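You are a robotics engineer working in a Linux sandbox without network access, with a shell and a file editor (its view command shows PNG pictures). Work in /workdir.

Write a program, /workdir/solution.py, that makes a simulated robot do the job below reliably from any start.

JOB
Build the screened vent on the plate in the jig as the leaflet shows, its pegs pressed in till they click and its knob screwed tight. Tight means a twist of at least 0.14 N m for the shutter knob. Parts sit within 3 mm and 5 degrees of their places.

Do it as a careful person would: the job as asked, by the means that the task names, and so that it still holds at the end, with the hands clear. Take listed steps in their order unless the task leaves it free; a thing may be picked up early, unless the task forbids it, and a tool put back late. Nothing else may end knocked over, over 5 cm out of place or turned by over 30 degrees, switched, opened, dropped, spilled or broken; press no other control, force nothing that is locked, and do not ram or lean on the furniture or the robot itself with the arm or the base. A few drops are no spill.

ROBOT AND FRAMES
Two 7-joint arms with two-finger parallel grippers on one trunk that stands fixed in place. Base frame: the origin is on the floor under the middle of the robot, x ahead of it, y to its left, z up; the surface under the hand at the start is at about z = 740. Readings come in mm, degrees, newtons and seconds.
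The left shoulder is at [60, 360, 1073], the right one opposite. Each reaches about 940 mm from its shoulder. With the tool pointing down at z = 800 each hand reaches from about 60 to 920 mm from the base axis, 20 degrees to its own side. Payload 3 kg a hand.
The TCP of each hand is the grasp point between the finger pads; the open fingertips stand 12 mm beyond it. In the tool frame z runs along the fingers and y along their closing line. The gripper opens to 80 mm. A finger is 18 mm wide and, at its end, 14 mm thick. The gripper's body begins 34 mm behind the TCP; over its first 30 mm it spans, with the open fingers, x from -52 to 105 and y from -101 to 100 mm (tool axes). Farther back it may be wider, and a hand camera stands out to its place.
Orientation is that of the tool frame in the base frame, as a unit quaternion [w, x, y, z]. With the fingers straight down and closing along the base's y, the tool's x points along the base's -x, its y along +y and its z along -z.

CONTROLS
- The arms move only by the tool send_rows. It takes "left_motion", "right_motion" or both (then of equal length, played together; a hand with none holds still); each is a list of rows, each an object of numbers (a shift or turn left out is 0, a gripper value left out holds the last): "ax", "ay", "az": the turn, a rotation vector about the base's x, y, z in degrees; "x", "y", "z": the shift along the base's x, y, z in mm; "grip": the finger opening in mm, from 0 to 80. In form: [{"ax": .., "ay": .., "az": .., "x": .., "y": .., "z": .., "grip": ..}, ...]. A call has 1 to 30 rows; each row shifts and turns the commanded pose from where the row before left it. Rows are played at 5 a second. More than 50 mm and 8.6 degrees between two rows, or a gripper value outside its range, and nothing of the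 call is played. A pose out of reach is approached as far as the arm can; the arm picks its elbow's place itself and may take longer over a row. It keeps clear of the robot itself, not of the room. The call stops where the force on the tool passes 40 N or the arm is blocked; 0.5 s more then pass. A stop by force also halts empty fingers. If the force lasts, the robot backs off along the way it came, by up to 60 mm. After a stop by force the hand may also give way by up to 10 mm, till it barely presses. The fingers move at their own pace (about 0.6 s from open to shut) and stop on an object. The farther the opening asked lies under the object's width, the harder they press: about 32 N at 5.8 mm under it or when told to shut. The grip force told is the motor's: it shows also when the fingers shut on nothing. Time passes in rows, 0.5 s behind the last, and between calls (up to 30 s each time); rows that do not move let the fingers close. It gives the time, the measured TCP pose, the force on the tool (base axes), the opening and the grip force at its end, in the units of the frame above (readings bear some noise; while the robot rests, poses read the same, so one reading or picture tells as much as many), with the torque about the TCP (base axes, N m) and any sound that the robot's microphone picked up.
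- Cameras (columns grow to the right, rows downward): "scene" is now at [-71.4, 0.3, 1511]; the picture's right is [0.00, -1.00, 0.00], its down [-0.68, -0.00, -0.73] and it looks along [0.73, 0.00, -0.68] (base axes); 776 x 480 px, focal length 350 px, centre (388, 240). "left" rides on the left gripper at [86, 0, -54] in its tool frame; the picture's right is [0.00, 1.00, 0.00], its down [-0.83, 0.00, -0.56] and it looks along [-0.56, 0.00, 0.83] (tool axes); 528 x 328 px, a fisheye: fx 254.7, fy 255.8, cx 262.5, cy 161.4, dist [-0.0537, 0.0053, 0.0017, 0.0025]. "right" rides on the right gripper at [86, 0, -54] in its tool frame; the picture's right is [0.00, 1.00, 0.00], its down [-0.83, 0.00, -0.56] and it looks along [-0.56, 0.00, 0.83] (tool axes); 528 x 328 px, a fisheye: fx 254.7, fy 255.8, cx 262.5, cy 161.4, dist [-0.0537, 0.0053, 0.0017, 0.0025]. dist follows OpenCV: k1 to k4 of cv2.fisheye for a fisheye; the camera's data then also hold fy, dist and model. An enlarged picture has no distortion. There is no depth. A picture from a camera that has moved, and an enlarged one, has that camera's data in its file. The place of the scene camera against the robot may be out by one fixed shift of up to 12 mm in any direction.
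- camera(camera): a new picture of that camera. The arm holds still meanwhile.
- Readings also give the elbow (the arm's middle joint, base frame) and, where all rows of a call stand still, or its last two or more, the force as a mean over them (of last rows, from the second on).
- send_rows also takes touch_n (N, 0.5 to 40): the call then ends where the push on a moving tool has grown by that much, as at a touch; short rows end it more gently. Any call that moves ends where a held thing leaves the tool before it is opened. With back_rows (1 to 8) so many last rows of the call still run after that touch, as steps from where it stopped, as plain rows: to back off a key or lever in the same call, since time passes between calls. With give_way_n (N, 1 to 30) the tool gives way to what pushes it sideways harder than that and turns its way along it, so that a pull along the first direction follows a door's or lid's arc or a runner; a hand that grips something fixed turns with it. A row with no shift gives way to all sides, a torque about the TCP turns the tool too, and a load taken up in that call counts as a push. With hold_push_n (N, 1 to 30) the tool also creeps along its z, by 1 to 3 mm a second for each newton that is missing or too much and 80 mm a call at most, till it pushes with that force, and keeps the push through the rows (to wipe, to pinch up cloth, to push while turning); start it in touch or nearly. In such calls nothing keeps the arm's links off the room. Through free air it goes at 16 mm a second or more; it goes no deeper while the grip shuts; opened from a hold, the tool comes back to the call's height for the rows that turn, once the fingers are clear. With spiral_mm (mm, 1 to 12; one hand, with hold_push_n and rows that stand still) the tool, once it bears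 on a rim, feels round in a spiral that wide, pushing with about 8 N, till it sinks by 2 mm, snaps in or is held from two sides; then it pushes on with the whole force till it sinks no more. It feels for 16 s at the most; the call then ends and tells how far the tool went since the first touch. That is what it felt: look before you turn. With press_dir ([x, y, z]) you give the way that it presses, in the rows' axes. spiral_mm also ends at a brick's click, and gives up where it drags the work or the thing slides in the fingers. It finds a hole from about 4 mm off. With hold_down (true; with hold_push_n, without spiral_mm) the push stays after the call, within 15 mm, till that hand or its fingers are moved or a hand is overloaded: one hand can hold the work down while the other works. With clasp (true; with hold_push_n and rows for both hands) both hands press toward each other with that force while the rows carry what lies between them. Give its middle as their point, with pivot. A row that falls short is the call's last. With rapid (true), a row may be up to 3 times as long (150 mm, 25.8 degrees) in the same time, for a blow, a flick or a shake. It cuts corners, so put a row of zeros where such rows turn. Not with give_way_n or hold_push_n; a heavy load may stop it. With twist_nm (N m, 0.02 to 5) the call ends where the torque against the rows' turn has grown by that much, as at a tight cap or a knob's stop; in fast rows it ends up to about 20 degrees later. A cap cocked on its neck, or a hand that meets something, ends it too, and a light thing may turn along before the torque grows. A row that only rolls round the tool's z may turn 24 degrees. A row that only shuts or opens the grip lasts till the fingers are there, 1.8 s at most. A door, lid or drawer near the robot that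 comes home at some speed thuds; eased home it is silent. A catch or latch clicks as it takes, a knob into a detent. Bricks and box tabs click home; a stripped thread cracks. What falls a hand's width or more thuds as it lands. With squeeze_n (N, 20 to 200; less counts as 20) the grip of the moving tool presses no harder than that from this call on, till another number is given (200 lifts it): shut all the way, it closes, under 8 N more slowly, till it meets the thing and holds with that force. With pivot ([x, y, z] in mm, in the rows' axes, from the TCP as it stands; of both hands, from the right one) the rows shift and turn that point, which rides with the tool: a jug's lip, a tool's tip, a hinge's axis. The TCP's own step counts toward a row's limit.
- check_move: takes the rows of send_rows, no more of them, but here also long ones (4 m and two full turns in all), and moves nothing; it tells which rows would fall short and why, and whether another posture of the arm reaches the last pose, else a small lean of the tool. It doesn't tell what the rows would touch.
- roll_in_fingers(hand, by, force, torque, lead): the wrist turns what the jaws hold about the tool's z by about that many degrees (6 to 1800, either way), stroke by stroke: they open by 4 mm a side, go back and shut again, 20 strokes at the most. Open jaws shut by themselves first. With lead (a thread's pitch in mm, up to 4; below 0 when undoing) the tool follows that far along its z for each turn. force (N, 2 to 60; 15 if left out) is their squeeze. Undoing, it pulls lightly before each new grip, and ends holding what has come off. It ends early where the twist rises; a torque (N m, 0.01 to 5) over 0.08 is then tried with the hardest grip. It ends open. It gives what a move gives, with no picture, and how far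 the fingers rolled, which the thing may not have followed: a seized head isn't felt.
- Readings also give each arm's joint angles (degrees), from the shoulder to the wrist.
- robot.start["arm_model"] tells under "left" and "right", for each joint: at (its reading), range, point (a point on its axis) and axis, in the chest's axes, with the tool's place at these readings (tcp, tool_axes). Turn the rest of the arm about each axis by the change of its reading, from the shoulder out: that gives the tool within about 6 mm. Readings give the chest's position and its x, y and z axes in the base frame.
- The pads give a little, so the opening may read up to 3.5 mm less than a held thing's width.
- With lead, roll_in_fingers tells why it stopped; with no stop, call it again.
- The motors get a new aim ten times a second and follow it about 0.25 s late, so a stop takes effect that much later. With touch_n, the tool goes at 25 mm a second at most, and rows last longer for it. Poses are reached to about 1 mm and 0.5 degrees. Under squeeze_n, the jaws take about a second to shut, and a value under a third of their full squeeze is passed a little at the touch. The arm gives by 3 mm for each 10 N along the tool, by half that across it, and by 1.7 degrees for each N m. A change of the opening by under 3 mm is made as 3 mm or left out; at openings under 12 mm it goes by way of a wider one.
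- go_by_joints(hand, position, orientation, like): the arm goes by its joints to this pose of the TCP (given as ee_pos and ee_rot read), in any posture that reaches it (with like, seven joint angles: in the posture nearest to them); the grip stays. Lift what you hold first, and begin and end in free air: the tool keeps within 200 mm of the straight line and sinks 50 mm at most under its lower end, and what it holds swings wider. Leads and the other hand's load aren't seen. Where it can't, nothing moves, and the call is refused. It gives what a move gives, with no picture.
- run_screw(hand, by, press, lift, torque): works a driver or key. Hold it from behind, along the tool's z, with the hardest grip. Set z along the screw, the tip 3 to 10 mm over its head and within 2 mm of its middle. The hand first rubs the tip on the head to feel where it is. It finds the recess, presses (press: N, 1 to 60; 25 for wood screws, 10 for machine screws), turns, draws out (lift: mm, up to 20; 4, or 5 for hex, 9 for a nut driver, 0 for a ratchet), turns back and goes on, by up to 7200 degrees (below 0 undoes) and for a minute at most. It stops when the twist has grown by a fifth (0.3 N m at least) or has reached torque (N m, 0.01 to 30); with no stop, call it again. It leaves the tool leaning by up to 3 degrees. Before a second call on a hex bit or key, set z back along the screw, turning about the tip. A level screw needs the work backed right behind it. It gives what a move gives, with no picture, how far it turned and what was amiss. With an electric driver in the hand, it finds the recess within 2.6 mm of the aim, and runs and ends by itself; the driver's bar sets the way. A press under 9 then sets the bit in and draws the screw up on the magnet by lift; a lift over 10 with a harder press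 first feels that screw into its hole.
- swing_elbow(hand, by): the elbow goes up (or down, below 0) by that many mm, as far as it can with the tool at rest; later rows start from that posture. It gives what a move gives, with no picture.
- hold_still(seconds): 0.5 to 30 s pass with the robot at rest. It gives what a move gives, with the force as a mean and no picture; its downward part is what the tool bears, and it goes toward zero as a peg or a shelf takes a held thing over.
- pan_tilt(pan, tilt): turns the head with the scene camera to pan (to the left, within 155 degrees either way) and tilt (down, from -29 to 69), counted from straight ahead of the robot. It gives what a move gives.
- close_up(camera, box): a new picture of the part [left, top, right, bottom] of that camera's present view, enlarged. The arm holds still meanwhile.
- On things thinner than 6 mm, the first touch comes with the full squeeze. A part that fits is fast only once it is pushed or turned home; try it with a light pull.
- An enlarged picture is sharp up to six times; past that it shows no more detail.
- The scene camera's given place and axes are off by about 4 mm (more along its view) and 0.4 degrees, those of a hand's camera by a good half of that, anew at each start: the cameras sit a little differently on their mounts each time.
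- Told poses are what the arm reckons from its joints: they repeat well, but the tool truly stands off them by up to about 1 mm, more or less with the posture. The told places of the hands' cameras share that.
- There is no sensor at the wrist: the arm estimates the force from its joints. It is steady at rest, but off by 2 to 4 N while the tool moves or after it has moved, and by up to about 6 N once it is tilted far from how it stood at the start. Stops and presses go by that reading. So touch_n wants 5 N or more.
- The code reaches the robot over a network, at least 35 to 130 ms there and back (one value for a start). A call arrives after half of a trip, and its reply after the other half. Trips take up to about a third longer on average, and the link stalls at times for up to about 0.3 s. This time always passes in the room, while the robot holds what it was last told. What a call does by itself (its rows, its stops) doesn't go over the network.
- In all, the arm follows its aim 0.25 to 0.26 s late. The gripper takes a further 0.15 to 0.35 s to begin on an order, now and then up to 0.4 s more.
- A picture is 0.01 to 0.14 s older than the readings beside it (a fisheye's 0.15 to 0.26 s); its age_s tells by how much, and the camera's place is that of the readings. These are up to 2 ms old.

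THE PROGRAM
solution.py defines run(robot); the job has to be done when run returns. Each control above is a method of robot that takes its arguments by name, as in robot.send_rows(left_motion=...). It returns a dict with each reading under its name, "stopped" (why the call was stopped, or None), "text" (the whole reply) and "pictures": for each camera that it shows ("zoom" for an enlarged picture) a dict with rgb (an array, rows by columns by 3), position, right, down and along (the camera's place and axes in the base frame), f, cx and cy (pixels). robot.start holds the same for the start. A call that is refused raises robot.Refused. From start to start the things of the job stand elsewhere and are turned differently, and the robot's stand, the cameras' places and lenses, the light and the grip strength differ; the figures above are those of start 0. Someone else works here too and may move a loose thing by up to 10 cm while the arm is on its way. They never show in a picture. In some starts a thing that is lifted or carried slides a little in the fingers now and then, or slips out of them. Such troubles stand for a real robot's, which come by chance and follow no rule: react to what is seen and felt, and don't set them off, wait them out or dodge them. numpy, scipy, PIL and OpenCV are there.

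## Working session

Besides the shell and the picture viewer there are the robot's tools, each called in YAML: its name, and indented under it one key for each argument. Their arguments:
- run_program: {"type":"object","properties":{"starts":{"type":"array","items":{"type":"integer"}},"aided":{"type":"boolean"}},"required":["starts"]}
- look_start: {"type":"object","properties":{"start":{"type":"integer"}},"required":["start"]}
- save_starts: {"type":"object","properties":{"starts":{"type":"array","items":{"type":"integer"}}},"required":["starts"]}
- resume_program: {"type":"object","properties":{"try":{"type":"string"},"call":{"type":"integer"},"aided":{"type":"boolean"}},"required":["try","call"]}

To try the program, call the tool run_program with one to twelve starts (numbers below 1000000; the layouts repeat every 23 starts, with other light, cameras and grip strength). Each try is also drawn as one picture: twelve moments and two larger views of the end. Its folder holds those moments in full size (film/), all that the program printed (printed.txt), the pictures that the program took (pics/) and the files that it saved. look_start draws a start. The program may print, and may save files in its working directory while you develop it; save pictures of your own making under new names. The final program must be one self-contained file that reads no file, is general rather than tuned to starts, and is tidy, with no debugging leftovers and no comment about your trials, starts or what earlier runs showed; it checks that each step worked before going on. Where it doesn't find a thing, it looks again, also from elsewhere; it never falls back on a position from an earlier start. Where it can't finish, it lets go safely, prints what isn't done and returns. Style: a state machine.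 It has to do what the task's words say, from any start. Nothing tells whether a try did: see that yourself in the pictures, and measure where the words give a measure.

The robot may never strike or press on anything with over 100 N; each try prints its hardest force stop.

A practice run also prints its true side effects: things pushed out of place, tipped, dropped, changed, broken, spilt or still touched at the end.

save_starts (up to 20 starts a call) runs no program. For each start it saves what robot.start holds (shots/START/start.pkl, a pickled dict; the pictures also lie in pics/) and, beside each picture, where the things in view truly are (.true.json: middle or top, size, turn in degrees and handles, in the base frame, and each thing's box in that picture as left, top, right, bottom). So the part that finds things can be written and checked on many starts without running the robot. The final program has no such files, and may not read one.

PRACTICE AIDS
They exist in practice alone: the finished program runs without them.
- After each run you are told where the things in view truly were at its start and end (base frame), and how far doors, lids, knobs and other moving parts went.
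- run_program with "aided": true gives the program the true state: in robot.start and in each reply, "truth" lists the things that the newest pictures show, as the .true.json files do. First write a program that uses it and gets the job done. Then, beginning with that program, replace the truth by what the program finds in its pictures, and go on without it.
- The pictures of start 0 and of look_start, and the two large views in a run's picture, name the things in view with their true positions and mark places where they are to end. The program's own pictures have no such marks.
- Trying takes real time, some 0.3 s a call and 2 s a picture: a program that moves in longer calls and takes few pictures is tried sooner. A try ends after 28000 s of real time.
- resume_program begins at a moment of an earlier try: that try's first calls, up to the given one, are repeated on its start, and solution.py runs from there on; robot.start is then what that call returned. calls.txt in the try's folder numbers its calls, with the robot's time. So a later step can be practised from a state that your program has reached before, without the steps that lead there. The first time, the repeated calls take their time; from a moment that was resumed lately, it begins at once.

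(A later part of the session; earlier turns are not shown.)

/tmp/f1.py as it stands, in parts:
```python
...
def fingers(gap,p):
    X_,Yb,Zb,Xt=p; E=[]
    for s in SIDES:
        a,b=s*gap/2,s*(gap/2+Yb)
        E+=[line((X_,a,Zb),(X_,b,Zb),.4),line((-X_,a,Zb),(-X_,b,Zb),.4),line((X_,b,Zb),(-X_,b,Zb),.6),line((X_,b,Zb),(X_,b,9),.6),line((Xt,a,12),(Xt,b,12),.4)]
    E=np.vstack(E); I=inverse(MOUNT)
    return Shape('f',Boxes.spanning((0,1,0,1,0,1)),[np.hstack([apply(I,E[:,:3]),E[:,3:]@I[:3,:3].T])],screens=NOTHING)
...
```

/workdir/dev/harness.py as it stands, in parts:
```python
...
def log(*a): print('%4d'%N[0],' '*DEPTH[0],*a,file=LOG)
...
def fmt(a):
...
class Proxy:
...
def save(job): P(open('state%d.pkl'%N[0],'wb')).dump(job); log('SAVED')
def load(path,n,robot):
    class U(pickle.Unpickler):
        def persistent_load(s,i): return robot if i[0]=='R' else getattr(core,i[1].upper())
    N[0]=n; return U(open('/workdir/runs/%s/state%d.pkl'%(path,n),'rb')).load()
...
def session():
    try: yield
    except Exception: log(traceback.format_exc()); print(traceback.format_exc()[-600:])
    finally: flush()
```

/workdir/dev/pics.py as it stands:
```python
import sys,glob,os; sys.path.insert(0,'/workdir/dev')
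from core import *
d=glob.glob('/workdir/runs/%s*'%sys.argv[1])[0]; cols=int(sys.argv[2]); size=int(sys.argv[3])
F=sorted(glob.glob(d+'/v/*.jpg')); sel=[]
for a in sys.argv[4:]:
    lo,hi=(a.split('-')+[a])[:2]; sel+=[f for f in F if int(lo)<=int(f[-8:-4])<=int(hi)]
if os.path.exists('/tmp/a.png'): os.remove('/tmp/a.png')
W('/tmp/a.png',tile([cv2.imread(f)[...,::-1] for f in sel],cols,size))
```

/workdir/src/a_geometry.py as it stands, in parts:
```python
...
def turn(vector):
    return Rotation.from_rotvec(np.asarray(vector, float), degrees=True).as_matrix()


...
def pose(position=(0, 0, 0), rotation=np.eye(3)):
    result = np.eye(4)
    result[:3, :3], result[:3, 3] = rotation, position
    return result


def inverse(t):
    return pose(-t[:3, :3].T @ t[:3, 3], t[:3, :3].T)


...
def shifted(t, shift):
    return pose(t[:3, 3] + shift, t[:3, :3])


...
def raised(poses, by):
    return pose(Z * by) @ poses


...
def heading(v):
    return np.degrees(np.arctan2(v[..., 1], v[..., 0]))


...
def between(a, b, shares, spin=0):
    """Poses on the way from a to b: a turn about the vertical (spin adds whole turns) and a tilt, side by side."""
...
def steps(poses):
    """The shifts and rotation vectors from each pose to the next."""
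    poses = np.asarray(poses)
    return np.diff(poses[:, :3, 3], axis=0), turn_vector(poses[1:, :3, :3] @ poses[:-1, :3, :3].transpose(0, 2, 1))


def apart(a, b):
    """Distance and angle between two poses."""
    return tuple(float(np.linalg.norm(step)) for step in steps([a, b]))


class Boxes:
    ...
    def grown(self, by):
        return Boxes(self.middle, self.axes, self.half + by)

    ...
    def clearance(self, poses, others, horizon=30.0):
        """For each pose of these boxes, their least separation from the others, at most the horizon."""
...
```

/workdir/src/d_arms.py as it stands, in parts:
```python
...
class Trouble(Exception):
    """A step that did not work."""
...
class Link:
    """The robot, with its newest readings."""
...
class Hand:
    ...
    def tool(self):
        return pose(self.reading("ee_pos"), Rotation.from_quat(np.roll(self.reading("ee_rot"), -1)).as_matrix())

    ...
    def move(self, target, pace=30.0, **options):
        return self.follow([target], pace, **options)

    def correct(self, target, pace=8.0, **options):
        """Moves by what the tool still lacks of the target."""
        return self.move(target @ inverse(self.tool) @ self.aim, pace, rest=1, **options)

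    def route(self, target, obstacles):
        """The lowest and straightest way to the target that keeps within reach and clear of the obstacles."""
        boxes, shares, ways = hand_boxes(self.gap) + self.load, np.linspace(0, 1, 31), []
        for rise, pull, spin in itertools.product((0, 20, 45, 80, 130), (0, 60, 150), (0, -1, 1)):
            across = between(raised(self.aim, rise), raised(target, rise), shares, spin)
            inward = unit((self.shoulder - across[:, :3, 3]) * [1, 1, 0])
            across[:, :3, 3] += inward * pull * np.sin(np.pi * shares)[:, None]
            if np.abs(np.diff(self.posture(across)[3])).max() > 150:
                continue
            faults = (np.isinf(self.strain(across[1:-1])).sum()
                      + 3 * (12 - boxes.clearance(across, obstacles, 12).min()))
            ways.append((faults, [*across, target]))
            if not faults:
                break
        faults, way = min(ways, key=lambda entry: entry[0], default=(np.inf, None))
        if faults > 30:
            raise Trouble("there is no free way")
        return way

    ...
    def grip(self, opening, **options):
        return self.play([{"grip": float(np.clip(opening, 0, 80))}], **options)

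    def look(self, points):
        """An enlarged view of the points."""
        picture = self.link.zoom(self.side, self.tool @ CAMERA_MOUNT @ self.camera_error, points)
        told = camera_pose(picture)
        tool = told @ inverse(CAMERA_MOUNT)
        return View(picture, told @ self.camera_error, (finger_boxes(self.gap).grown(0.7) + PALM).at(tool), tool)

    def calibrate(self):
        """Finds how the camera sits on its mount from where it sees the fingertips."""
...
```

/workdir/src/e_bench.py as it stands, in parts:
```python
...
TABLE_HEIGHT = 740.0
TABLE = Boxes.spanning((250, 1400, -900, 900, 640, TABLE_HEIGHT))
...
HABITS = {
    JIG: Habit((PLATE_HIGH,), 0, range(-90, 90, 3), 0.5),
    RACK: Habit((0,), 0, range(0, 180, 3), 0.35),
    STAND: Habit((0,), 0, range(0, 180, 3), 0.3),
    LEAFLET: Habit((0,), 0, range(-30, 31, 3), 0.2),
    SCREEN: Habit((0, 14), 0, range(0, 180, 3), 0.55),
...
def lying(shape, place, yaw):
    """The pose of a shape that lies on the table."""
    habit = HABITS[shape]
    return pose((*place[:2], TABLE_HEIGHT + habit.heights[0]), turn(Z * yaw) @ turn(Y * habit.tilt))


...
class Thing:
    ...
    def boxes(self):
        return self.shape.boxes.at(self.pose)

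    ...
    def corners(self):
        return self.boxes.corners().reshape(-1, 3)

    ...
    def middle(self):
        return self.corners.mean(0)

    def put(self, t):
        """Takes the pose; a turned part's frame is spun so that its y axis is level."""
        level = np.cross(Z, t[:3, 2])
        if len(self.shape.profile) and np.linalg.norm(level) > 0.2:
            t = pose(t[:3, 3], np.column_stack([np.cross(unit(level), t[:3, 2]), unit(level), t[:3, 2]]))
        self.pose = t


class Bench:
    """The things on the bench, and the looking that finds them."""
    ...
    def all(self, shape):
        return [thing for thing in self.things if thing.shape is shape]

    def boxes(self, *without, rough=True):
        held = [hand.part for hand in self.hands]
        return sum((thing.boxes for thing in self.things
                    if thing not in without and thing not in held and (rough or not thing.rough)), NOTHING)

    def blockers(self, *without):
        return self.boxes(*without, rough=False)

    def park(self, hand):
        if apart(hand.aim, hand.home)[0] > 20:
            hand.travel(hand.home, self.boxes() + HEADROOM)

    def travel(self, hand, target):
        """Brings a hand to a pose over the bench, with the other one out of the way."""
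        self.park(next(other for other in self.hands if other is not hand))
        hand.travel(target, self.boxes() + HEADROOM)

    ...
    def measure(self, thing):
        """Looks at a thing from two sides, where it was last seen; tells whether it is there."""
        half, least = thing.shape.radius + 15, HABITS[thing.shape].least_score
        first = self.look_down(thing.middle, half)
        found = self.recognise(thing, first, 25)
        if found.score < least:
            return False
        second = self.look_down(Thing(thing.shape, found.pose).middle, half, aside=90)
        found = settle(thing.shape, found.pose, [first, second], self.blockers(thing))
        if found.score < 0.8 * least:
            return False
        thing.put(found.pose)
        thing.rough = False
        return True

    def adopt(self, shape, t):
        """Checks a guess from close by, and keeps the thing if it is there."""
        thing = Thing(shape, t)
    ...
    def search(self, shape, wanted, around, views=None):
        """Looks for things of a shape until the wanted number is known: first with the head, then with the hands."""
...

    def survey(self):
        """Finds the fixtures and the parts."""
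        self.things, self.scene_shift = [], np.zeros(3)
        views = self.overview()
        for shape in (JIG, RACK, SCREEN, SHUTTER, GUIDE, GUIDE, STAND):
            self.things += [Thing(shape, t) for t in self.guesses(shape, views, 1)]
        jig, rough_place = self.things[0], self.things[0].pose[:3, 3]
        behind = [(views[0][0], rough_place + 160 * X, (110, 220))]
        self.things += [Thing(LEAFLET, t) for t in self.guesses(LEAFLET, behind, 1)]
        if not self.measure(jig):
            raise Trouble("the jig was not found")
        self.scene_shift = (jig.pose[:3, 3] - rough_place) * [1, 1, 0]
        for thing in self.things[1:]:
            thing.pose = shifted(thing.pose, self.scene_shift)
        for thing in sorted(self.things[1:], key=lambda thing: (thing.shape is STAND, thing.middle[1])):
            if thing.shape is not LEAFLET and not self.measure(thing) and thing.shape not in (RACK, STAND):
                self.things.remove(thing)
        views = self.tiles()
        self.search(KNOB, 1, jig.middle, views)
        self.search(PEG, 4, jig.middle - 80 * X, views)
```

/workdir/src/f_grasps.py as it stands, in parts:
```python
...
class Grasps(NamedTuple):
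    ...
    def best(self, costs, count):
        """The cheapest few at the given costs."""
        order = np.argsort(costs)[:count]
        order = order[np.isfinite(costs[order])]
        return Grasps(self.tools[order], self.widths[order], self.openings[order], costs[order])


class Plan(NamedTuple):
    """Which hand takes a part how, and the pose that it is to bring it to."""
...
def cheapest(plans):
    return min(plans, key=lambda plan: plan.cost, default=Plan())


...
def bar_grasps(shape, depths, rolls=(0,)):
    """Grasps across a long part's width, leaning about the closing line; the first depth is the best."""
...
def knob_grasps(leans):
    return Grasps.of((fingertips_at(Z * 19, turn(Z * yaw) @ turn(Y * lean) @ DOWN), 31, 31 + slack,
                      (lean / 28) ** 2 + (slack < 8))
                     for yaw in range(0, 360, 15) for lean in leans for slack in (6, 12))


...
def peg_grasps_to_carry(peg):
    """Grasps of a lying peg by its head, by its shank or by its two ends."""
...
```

```bash
cd /workdir
python - <<'E'
s=open('src/e_bench.py').read()
s=s.replace('''        thing.put(found.pose)
        thing.rough = False
''','''        thing.put(found.pose)
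        thing.rough = False
        level = lying(thing.shape, thing.pose[:3, 3], heading(thing.pose[:3, 1]) - 90)
        if np.all(np.less(apart(level, thing.pose), (2.8, 0.5))):
            thing.pose = level
''')
s=s.replace('''    def survey(self):''','''    def locate(self, thing):
        """Measures a thing anew, and searches for it if it is no longer where it was."""
        if self.measure(thing):
            return
        place = self.things.index(thing)
        self.things.remove(thing)
        if not self.search(thing.shape, len(self.all(thing.shape)) + 1, thing.middle):
            raise Trouble(f"a {thing.shape.name} was not found")
        thing.pose = self.things.pop().pose
        self.things.insert(place, thing)

    def survey(self):''')
open('src/e_bench.py','w').write(s)
E
cat > src/g_handling.py <<'E'

# ---------------------------------------------------------------- taking and putting down

HOVER = 45.0
STAGING_COST = 4.0
STAGES = [np.array([x, y, TABLE_HEIGHT]) for x in (480, 420, 540) for y in range(-330, 331, 55)]


def grasps_to_carry(part):
    if part.shape is PEG:
        return peg_grasps_to_carry(part.pose)
    if part.shape is KNOB:
        return knob_grasps((-45, -30, -15, 0, 15, 30, 45))
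    depths = {SCREEN: (4.2,), SHUTTER: (9.5, 7), GUIDE: (14, 9, 5)}[part.shape]
    return bar_grasps(part.shape, depths, (0,) if part.shape is SCREEN else (0, -8, 8, -14, 14))


class Handling:
    """Plans and makes the moves that bring a part from one place to another."""

    def __init__(self, bench):
        self.bench = bench

    def rate(self, hand, grasps, part, t):
        return rate(hand, grasps, t, self.bench.boxes(part) + TABLE, part.shape.boxes)

    def endings(self, part, grasps, goals):
        """For each hand, each grasp's least cost at the goals (pairs of pose and cost), and which goal that is."""
        table = {hand: np.array([self.rate(hand, grasps, part, t) + cost for t, cost in goals])
                 for hand in self.bench.hands}
        return {hand: (grasps.costs + costs.min(0), costs.argmin(0)) for hand, costs in table.items()}

    def plan_direct(self, part, grasps, goals, endings):
        plans = []
        for hand, (costs, which) in endings.items():
            costs = costs + self.rate(hand, grasps, part, part.pose)
            i = costs.argmin()
            plans.append(Plan(costs[i], hand, grasps.tools[i], grasps.widths[i], grasps.openings[i],
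                              goals[which[i]][0]))
        return cheapest(plans)

    def free_stages(self, part):
        """Poses on the table, near the robot, where the part would lie well clear of everything."""
        yaws = range(0, 360, 30) if part.shape is not KNOB else (0,)
        others, places = self.bench.boxes(part), []
        for place in sorted(STAGES, key=lambda place: abs(place[1] - part.middle[1] / 2) + 3 * abs(place[0] - 480)):
            poses = np.array([lying(part.shape, place, yaw) for yaw in yaws])
            poses = poses[part.shape.boxes.clearance(poses, others, 50) >= 50]
            places += [poses] if len(poses) else []
        return places

    def plan_by_stages(self, part, grasps, endings):
        """The best move to a free place from which the part can be taken on to its goal."""
        carry = grasps_to_carry(part)
        firsts = {hand: carry.best(carry.costs + self.rate(hand, carry, part, part.pose), 40)
                  for hand in self.bench.hands}
        lasts = {hand: grasps.best(costs, 25) for hand, (costs, _) in endings.items()}
        plans = []
        for rank, poses in enumerate(self.free_stages(part)[:14]):
            for t in poses:
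                onward = min(np.min(last.costs + self.rate(hand, last, part, t), initial=np.inf)
                             for hand, last in lasts.items())
                for hand, first in firsts.items():
                    if np.isfinite(onward) and len(first.costs):
                        costs = first.costs + self.rate(hand, first, part, t)
                        i = costs.argmin()
                        cost = costs[i] + onward + 0.1 * rank + apart(part.pose, t)[1] / 400
                        plans.append(Plan(cost, hand, first.tools[i], first.widths[i], first.openings[i], t))
            if rank >= 2 and np.isfinite(cheapest(plans).cost):
                break
        return cheapest(plans)

    def see_thing(self, view, thing, expected, hand=None):
        """Fits a standing thing in one view, close to where it is expected."""
        small = len(thing.shape.profile) > 0
        freedom = (3, 3, 0.3, 0.2, 0.2, 4) if small else (3, 3, 2, 0.15, 0.15, 2)
        held = hand.load.at(view.tool).grown(1) if hand else NOTHING
        return fit(thing.shape, expected, [view], self.bench.blockers(thing) + held, freedom)

    def see_held(self, hand, view):
        """Measures how the part sits in the fingers."""
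        shape, expected = hand.part.shape, view.tool @ inverse(hand.grasp)
        freedom = (3, 1, 3, 1, 4, 1) if shape not in (PEG, KNOB) else (1.5, 0.5, 1.5, 0.1, 0.1, 0.1)
        seen = fit(shape, expected, [view], NOTHING, freedom, 2.5, view.tool[:3, :3])
        if seen.score > 0.7 * HABITS[shape].least_score:
            hand.grasp = inverse(seen.pose) @ view.tool
        return seen

    def pick(self, part, plan):
        """Takes a part and lifts it a little; false if it no longer lay as planned."""
        hand = plan.hand
        if hand.gap < 70:
            hand.grip(80)
        self.bench.travel(hand, raised(part.pose @ plan.grasp, HOVER))
        around = part.boxes.grown(8).corners().reshape(-1, 3)
        view = hand.look(around)
        seen = self.see_thing(view, part, part.pose)
        if seen.score < 0.7 * HABITS[part.shape].least_score or apart(seen.pose, part.pose)[0] > 5:
            return False
        hand.grip(plan.opening)
        target = seen.pose @ plan.grasp
        hand.shift(view.tool, raised(target, 12), 12, touch_n=12)
        if hand.correct(target, 2.5, touch_n=9):
            raise Trouble(f"the fingers met something beside the {part.shape.name}")
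        for _ in range(3 * (part.shape not in (PEG, KNOB))):
            view = hand.look(around)
            seen = self.see_thing(view, part, seen.pose)
            target = seen.pose @ plan.grasp
            lack = target[:3, 3] - view.tool[:3, 3]
            if abs(lack[2]) < 0.5 and np.linalg.norm(lack) < 1.2:
                break
            hand.shift(view.tool, shifted(view.tool, 0.8 * lack), 2, touch_n=9)
        hand.grip(0)
        if not -4 < hand.gap - plan.width < 2.5:
            raise Trouble(f"the fingers missed the {part.shape.name}")
        hand.part, hand.grasp = part, plan.grasp
        stopped = hand.move(raised(hand.aim, 25), 6)
        if stopped:
            raise Trouble(stopped)
        self.see_held(hand, hand.look(hand.load.at(hand.tool).grown(8).corners().reshape(-1, 3)))
        return True

    def let_go(self, hand, opening):
        part = hand.part
        part.put(hand.tool @ inverse(hand.grasp))
        hand.part = None
        hand.grip(opening)
        hand.move(raised(hand.aim, HOVER), 12)

    def set_down(self, plan):
        """Lays the held part on the table at the plan's goal."""
        hand, part = plan.hand, plan.hand.part
        target = plan.goal @ hand.grasp
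        self.bench.travel(hand, raised(target, HOVER))
        hand.correct(raised(target, 8), 12)
        hand.correct(target, 1.5, touch_n=6)
        self.let_go(hand, plan.opening + 4)
        part.pose = plan.goal

    def stage(self, part, plan):
        if self.pick(part, plan):
            self.set_down(plan)

    def fetch(self, part, grasps, goals):
        """Takes a part so that it can go to one of the goals, laying it down and taking it anew if that is better."""
        endings = self.endings(part, grasps, goals)
        for attempt in range(6):
            self.bench.locate(part)
            direct = self.plan_direct(part, grasps, goals, endings)
            floor = min(costs.min() for costs, _ in endings.values())
            staged = Plan()
            if direct.cost > floor + STAGING_COST * (1 + attempt):
                staged = self.plan_by_stages(part, grasps, endings)
            if staged.cost + STAGING_COST < direct.cost:
                self.stage(part, staged)
            elif np.isinf(direct.cost):
                raise Trouble(f"the {part.shape.name} cannot be taken where it lies")
            elif self.pick(part, direct):
                return direct
        raise Trouble(f"the {part.shape.name} could not be taken")

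    def line_up(self, hand, base, goal, tolerance, tries=5):
        """Brings the held part to a pose given in the frame of a standing thing, seeing both in one picture."""
        for attempt in range(tries):
            held = hand.load.at(hand.tool).grown(45).corners().reshape(-1, 3)
            view = hand.look(held)
            self.see_held(hand, view)
            target = self.see_thing(view, base, base.pose, hand).pose @ goal @ hand.grasp
            shift, spin = (step[0] for step in steps([view.tool @ inverse(hand.grasp), target @ inverse(hand.grasp)]))
            ends = [shift + side * np.radians(np.cross(spin, (base.pose @ goal)[:3, 0])) * hand.part.shape.boxes.half[0, 0]
                    for side in SIDES]
            log('   lack', shift.round(2), spin.round(2))
            if np.abs(np.array(ends) / (1, 1, 3)).max() < tolerance:
                return True
            stopped = hand.shift(view.tool, between(view.tool, target, 1 if attempt == 0 else 0.7)[0], 4, touch_n=10)
            if stopped:
                raise Trouble(stopped)
        return False
E
python - <<'E'
s=open('/workdir/src/d_arms.py').read()
old=s[s.index("    def correct("):s.index("    def route(")]
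s=s.replace(old,'''    def shift(self, start, target, pace, **options):
        """Moves the tool, which was found to stand at the start, by what it lacks of the target."""
        return self.move(target @ inverse(start) @ self.aim, pace, rest=1, **options)

    def correct(self, target, pace, **options):
        return self.shift(self.tool, target, pace, **options)

''')
open('/workdir/src/d_arms.py','w').write(s)
E
cat > src/h_job.py <<'E'

# ---------------------------------------------------------------- the job

POCKET_DEEP = 5.5


def seats(shape, x, z, yaws, tips):
    """Poses over the plate from which a long part may be let go, tipped about a lower edge if reach asks for it."""
    half = shape.boxes.half[0, 1]
    return [(pose((x, 0, z + half * np.sin(np.radians(abs(tip)))), turn(Y * tip) @ turn(Z * yaw)), abs(tip) * cost)
            for yaw in yaws for tip, cost in tips]


class Job:
    def __init__(self, robot):
        self.bench = Bench(Link(robot))
        self.handling = Handling(self.bench)

    @property
    def jig(self):
        return self.bench.all(JIG)[0]

    def prepare(self):
        for hand in self.bench.hands:
            self.bench.park(hand)
            hand.calibrate()
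        self.bench.survey()

    def bring(self, part, grasps, goals):
        """Fetches a part and holds it over one of the goals, which are given in the jig's frame."""
        plan = self.handling.fetch(part, grasps, [(self.jig.pose @ t, cost) for t, cost in goals])
        self.bench.travel(plan.hand, raised(plan.goal @ plan.hand.grasp, 25))
        return plan, inverse(self.jig.pose) @ plan.goal

    def screen(self):
        part = self.bench.all(SCREEN)[0]
        plan, goal = self.bring(part, bar_grasps(SCREEN, (3.2,)), seats(SCREEN, 0, -1.2, (90, -90), [(0, 0)]))
        hand = plan.hand
        self.handling.line_up(hand, self.jig, raised(goal, 10), 1.0, 2)
        self.handling.line_up(hand, self.jig, raised(goal, 3.5), 0.4, 8)
        log(hand.move(raised(hand.aim, -5.5), 0.7, rest=2, touch_n=6))
        self.handling.see_held(hand, hand.look(hand.load.at(hand.tool).grown(30).corners().reshape(-1, 3)))
        self.handling.let_go(hand, plan.opening)
        self.bench.measure(part)
        log(fmt(inverse(self.jig.pose) @ part.pose))
E
sed -i 's/^trace(Hand,.calibrate.)/trace(Hand,"calibrate"); trace(Handling,"plan_direct plan_by_stages see_held see_thing pick set_down let_go line_up fetch"); core.fmt=fmt/' dev/harness.py
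cat > solution.py <<'E'
import sys; sys.path.insert(0,'/workdir/dev')
from harness import *
def run(robot):
  with session():
    j=Job(Proxy(robot)); j.prepare(); save(j); j.screen(); save(j)
E
```

```text
(no output)
```

run_program:
  starts: [0]

```text
start 0: the program ran to its end; ended at 154 s after 78 calls; force stops 0; side effects: none; picture: runs/013_start0/film.png
truly, at the start (base frame, mm): insect screen middle [810.0, 188.0, 756.0], turned 0.0 degrees; slotted shutter middle [726.0, 310.0, 759.0], turned 122.0 degrees; rebated guide middle [778.0, -210.0, 749.0], turned -4.0 degrees; rebated guide middle [844.0, -379.0, 749.0], turned 128.0 degrees; headed peg middle [572.0, -110.0, 747.0], turned -136.0 degrees; headed peg middle [591.0, -180.0, 747.0], turned -86.0 degrees; headed peg middle [593.0, 170.0, 747.0], turned -179.0 degrees; headed peg middle [700.0, -29.0, 747.0], turned -73.0 degrees; shutter knob middle [657.0, -303.0, 758.0], turned -9.0 degrees; vent plate middle [810.0, -30.0, 760.0], turned -90.0 degrees
truly, at the end (base frame, mm): insect screen middle [810.0, 188.0, 756.0], turned 0.0 degrees; slotted shutter middle [726.0, 310.0, 759.0], turned 122.0 degrees; rebated guide middle [778.0, -210.0, 749.0], turned -4.0 degrees; rebated guide middle [844.0, -379.0, 749.0], turned 128.0 degrees; headed peg middle [572.0, -110.0, 747.0], turned -136.0 degrees; headed peg middle [591.0, -180.0, 747.0], turned -86.0 degrees; headed peg middle [593.0, 170.0, 747.0], turned -179.0 degrees; headed peg middle [700.0, -29.0, 747.0], turned -73.0 degrees; shutter knob middle [657.0, -303.0, 758.0], turned -9.0 degrees; vent plate middle [810.0, -30.0, 760.0], turned -90.0 degrees; leaflet middle [1054.0, -42.0, 873.0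], turned -90.0 degrees
bar_grasps(SCREEN, (3.2,)), seats(SCREEN, 0, -1.2, (90, -90), [(0, 0)]))
                 ~~~~~~~~~~^^^^^^^^^^^^^^^^^^^^^^^^^^^^^^^^^^^^^^^^^^^^^^^^^^^^^^^^^^^^^^^^^^^^^^^^^^^^^^^
  File "/workdir/src/h_job.py", line 31, in bring
    plan = self.handling.fetch(part, grasps, [(self.jig.pose @ t, cost) for t, cost in goals])
  File "/workdir/dev/harness.py", line 44, in g
    try: r=f(*a,**k)
           ~^^^^^^^^
  File "/workdir/src/g_handling.py", line 157, in fetch
    raise Trouble(f"the {part.shape.name} cannot be taken where it lies")
core.Trouble: the screen cannot be taken where it lies
```

```bash
cd /workdir && sed -n '/SAVED/,$p' runs/013_start0/log.txt | cut -c1-250 
```

```text
  73  SAVED
  73  fetch screen<809.0 187.1 753.5 y-0.2 z[-0.0, -0.0, 1.0]> [[<809.8 -31.8 766.8 y-270.0 z[0.0, 0.0, 1.0]>, 0], [<809.8 -31.8 766.8 y-90.0 z[0.0, 0.0, 1.0]>, 0]]
  73   locate screen<809.0 187.1 753.5 y-0.2 z[-0.0, -0.0, 1.0]>
  73    measure screen<809.0 187.1 753.5 y-0.2 z[-0.0, -0.0, 1.0]>
  76      = recognise Fit 0.83 n292 <809.1 187.2 753.7 y-0.3 z[0.0, 0.0, 1.0]> 
  78     =  True 
  78    = plan_direct Plan inf left g<-58.5 0.0 14.4 y0.0 z[0.64, 0.0, -0.77]> op51 goal<809.8 -31.8 766.8 y-270.0 z[0.0, 0.0, 1.0]> 
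  78  Traceback (most recent call last):
  File "/workdir/dev/harness.py", line 81, in session
    try: yield
         ^^^^^
  File "solution.py", line 5, in run
    j=Job(Proxy(robot)); j.prepare(); save(j); j.screen(); save(j)
                                               ~~~~~~~~^^
  File "/workdir/src/h_job.py", line 37, in screen
    plan, goal = self.bring(part, bar_grasps(SCREEN, (3.2,)), seats(SCREEN, 0, -1.2, (90, -90), [(0, 0)]))
                 ~~~~~~~~~~^^^^^^^^^^^^^^^^^^^^^^^^^^^^^^^^^^^^^^^^^^^^^^^^^^^^^^^^^^^^^^^^^^^^^^^^^^^^^^^
  File "/workdir/src/h_job.py", line 31, in bring
    plan = self.handling.fetch(part, grasps, [(self.jig.pose @ t, cost) for t, cost in goals])
  File "/workdir/dev/harness.py", line 44, in g
    try: r=f(*a,**k)
           ~^^^^^^^^
  File "/workdir/src/g_handling.py", line 157, in fetch
    raise Trouble(f"the {part.shape.name} cannot be taken where it lies")
core.Trouble: the screen cannot be taken where it lies
```

```bash
cd /workdir && ls -la . src dev && wc -l src/* dev/*.py && cat solution.py
```

```text
.:
total 48
drwxr-xr-x  9 agent agent 4096 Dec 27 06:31 .
drwxr-xr-x 22 root  root  4096 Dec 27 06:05 ..
drwxr-xr-x  2 agent agent 4096 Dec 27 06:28 data
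drwxr-xr-x  3 agent agent 4096 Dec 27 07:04 dev
drwxr-xr-x  2 agent agent 4096 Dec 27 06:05 pics
drwxr-xr-x 19 agent agent 4096 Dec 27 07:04 runs
drwxr-xr-x 22 agent agent 4096 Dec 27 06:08 shots
-rw-r--r--  1 agent agent  169 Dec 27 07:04 solution.py
drwxr-xr-x  2 agent agent 4096 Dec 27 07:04 src
drwxr-xr-x  3 agent agent 4096 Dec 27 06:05 start0

dev:
total 40
drwxr-xr-x 3 agent agent 4096 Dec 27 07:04 .
drwxr-xr-x 9 agent agent 4096 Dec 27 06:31 ..
drwxr-xr-x 2 agent agent 4096 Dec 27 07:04 __pycache__
-rw-r--r-- 1 agent agent 1650 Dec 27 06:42 core.py
-rw-r--r-- 1 agent agent 4689 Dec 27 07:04 harness.py
-rw-r--r-- 1 agent agent 3574 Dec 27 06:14 lib.py
-rw-r--r-- 1 agent agent  416 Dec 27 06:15 mont.py
-rw-r--r-- 1 agent agent  449 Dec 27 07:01 pics.py
-rw-r--r-- 1 agent agent 1193 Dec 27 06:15 viz.py

src:
total 88
drwxr-xr-x 2 agent agent  4096 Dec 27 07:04 .
drwxr-xr-x 9 agent agent  4096 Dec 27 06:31 ..
-rw-r--r-- 1 agent agent  6310 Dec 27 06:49 a_geometry.py
-rw-r--r-- 1 agent agent  8336 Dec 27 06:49 b_shapes.py
-rw-r--r-- 1 agent agent  8801 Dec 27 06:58 c_vision.py
-rw-r--r-- 1 agent agent  9757 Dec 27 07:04 d_arms.py
-rw-r--r-- 1 agent agent 11937 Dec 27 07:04 e_bench.py
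-rw-r--r-- 1 agent agent  4416 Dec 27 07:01 f_grasps.py
-rw-r--r-- 1 agent agent  8864 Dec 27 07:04 g_handling.py
-rw-r--r-- 1 agent agent  1841 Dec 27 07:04 h_job.py
  177 src/a_geometry.py
  145 src/b_shapes.py
  169 src/c_vision.py
  197 src/d_arms.py
  251 src/e_bench.py
  100 src/f_grasps.py
  178 src/g_handling.py
   45 src/h_job.py
   26 dev/core.py
   83 dev/harness.py
   65 dev/lib.py
    7 dev/mont.py
    8 dev/pics.py
   23 dev/viz.py
 1474 total
import sys; sys.path.insert(0,'/workdir/dev')
from harness import *
def run(robot):
  with session():
    j=Job(Proxy(robot)); j.prepare(); save(j); j.screen(); save(j)
```

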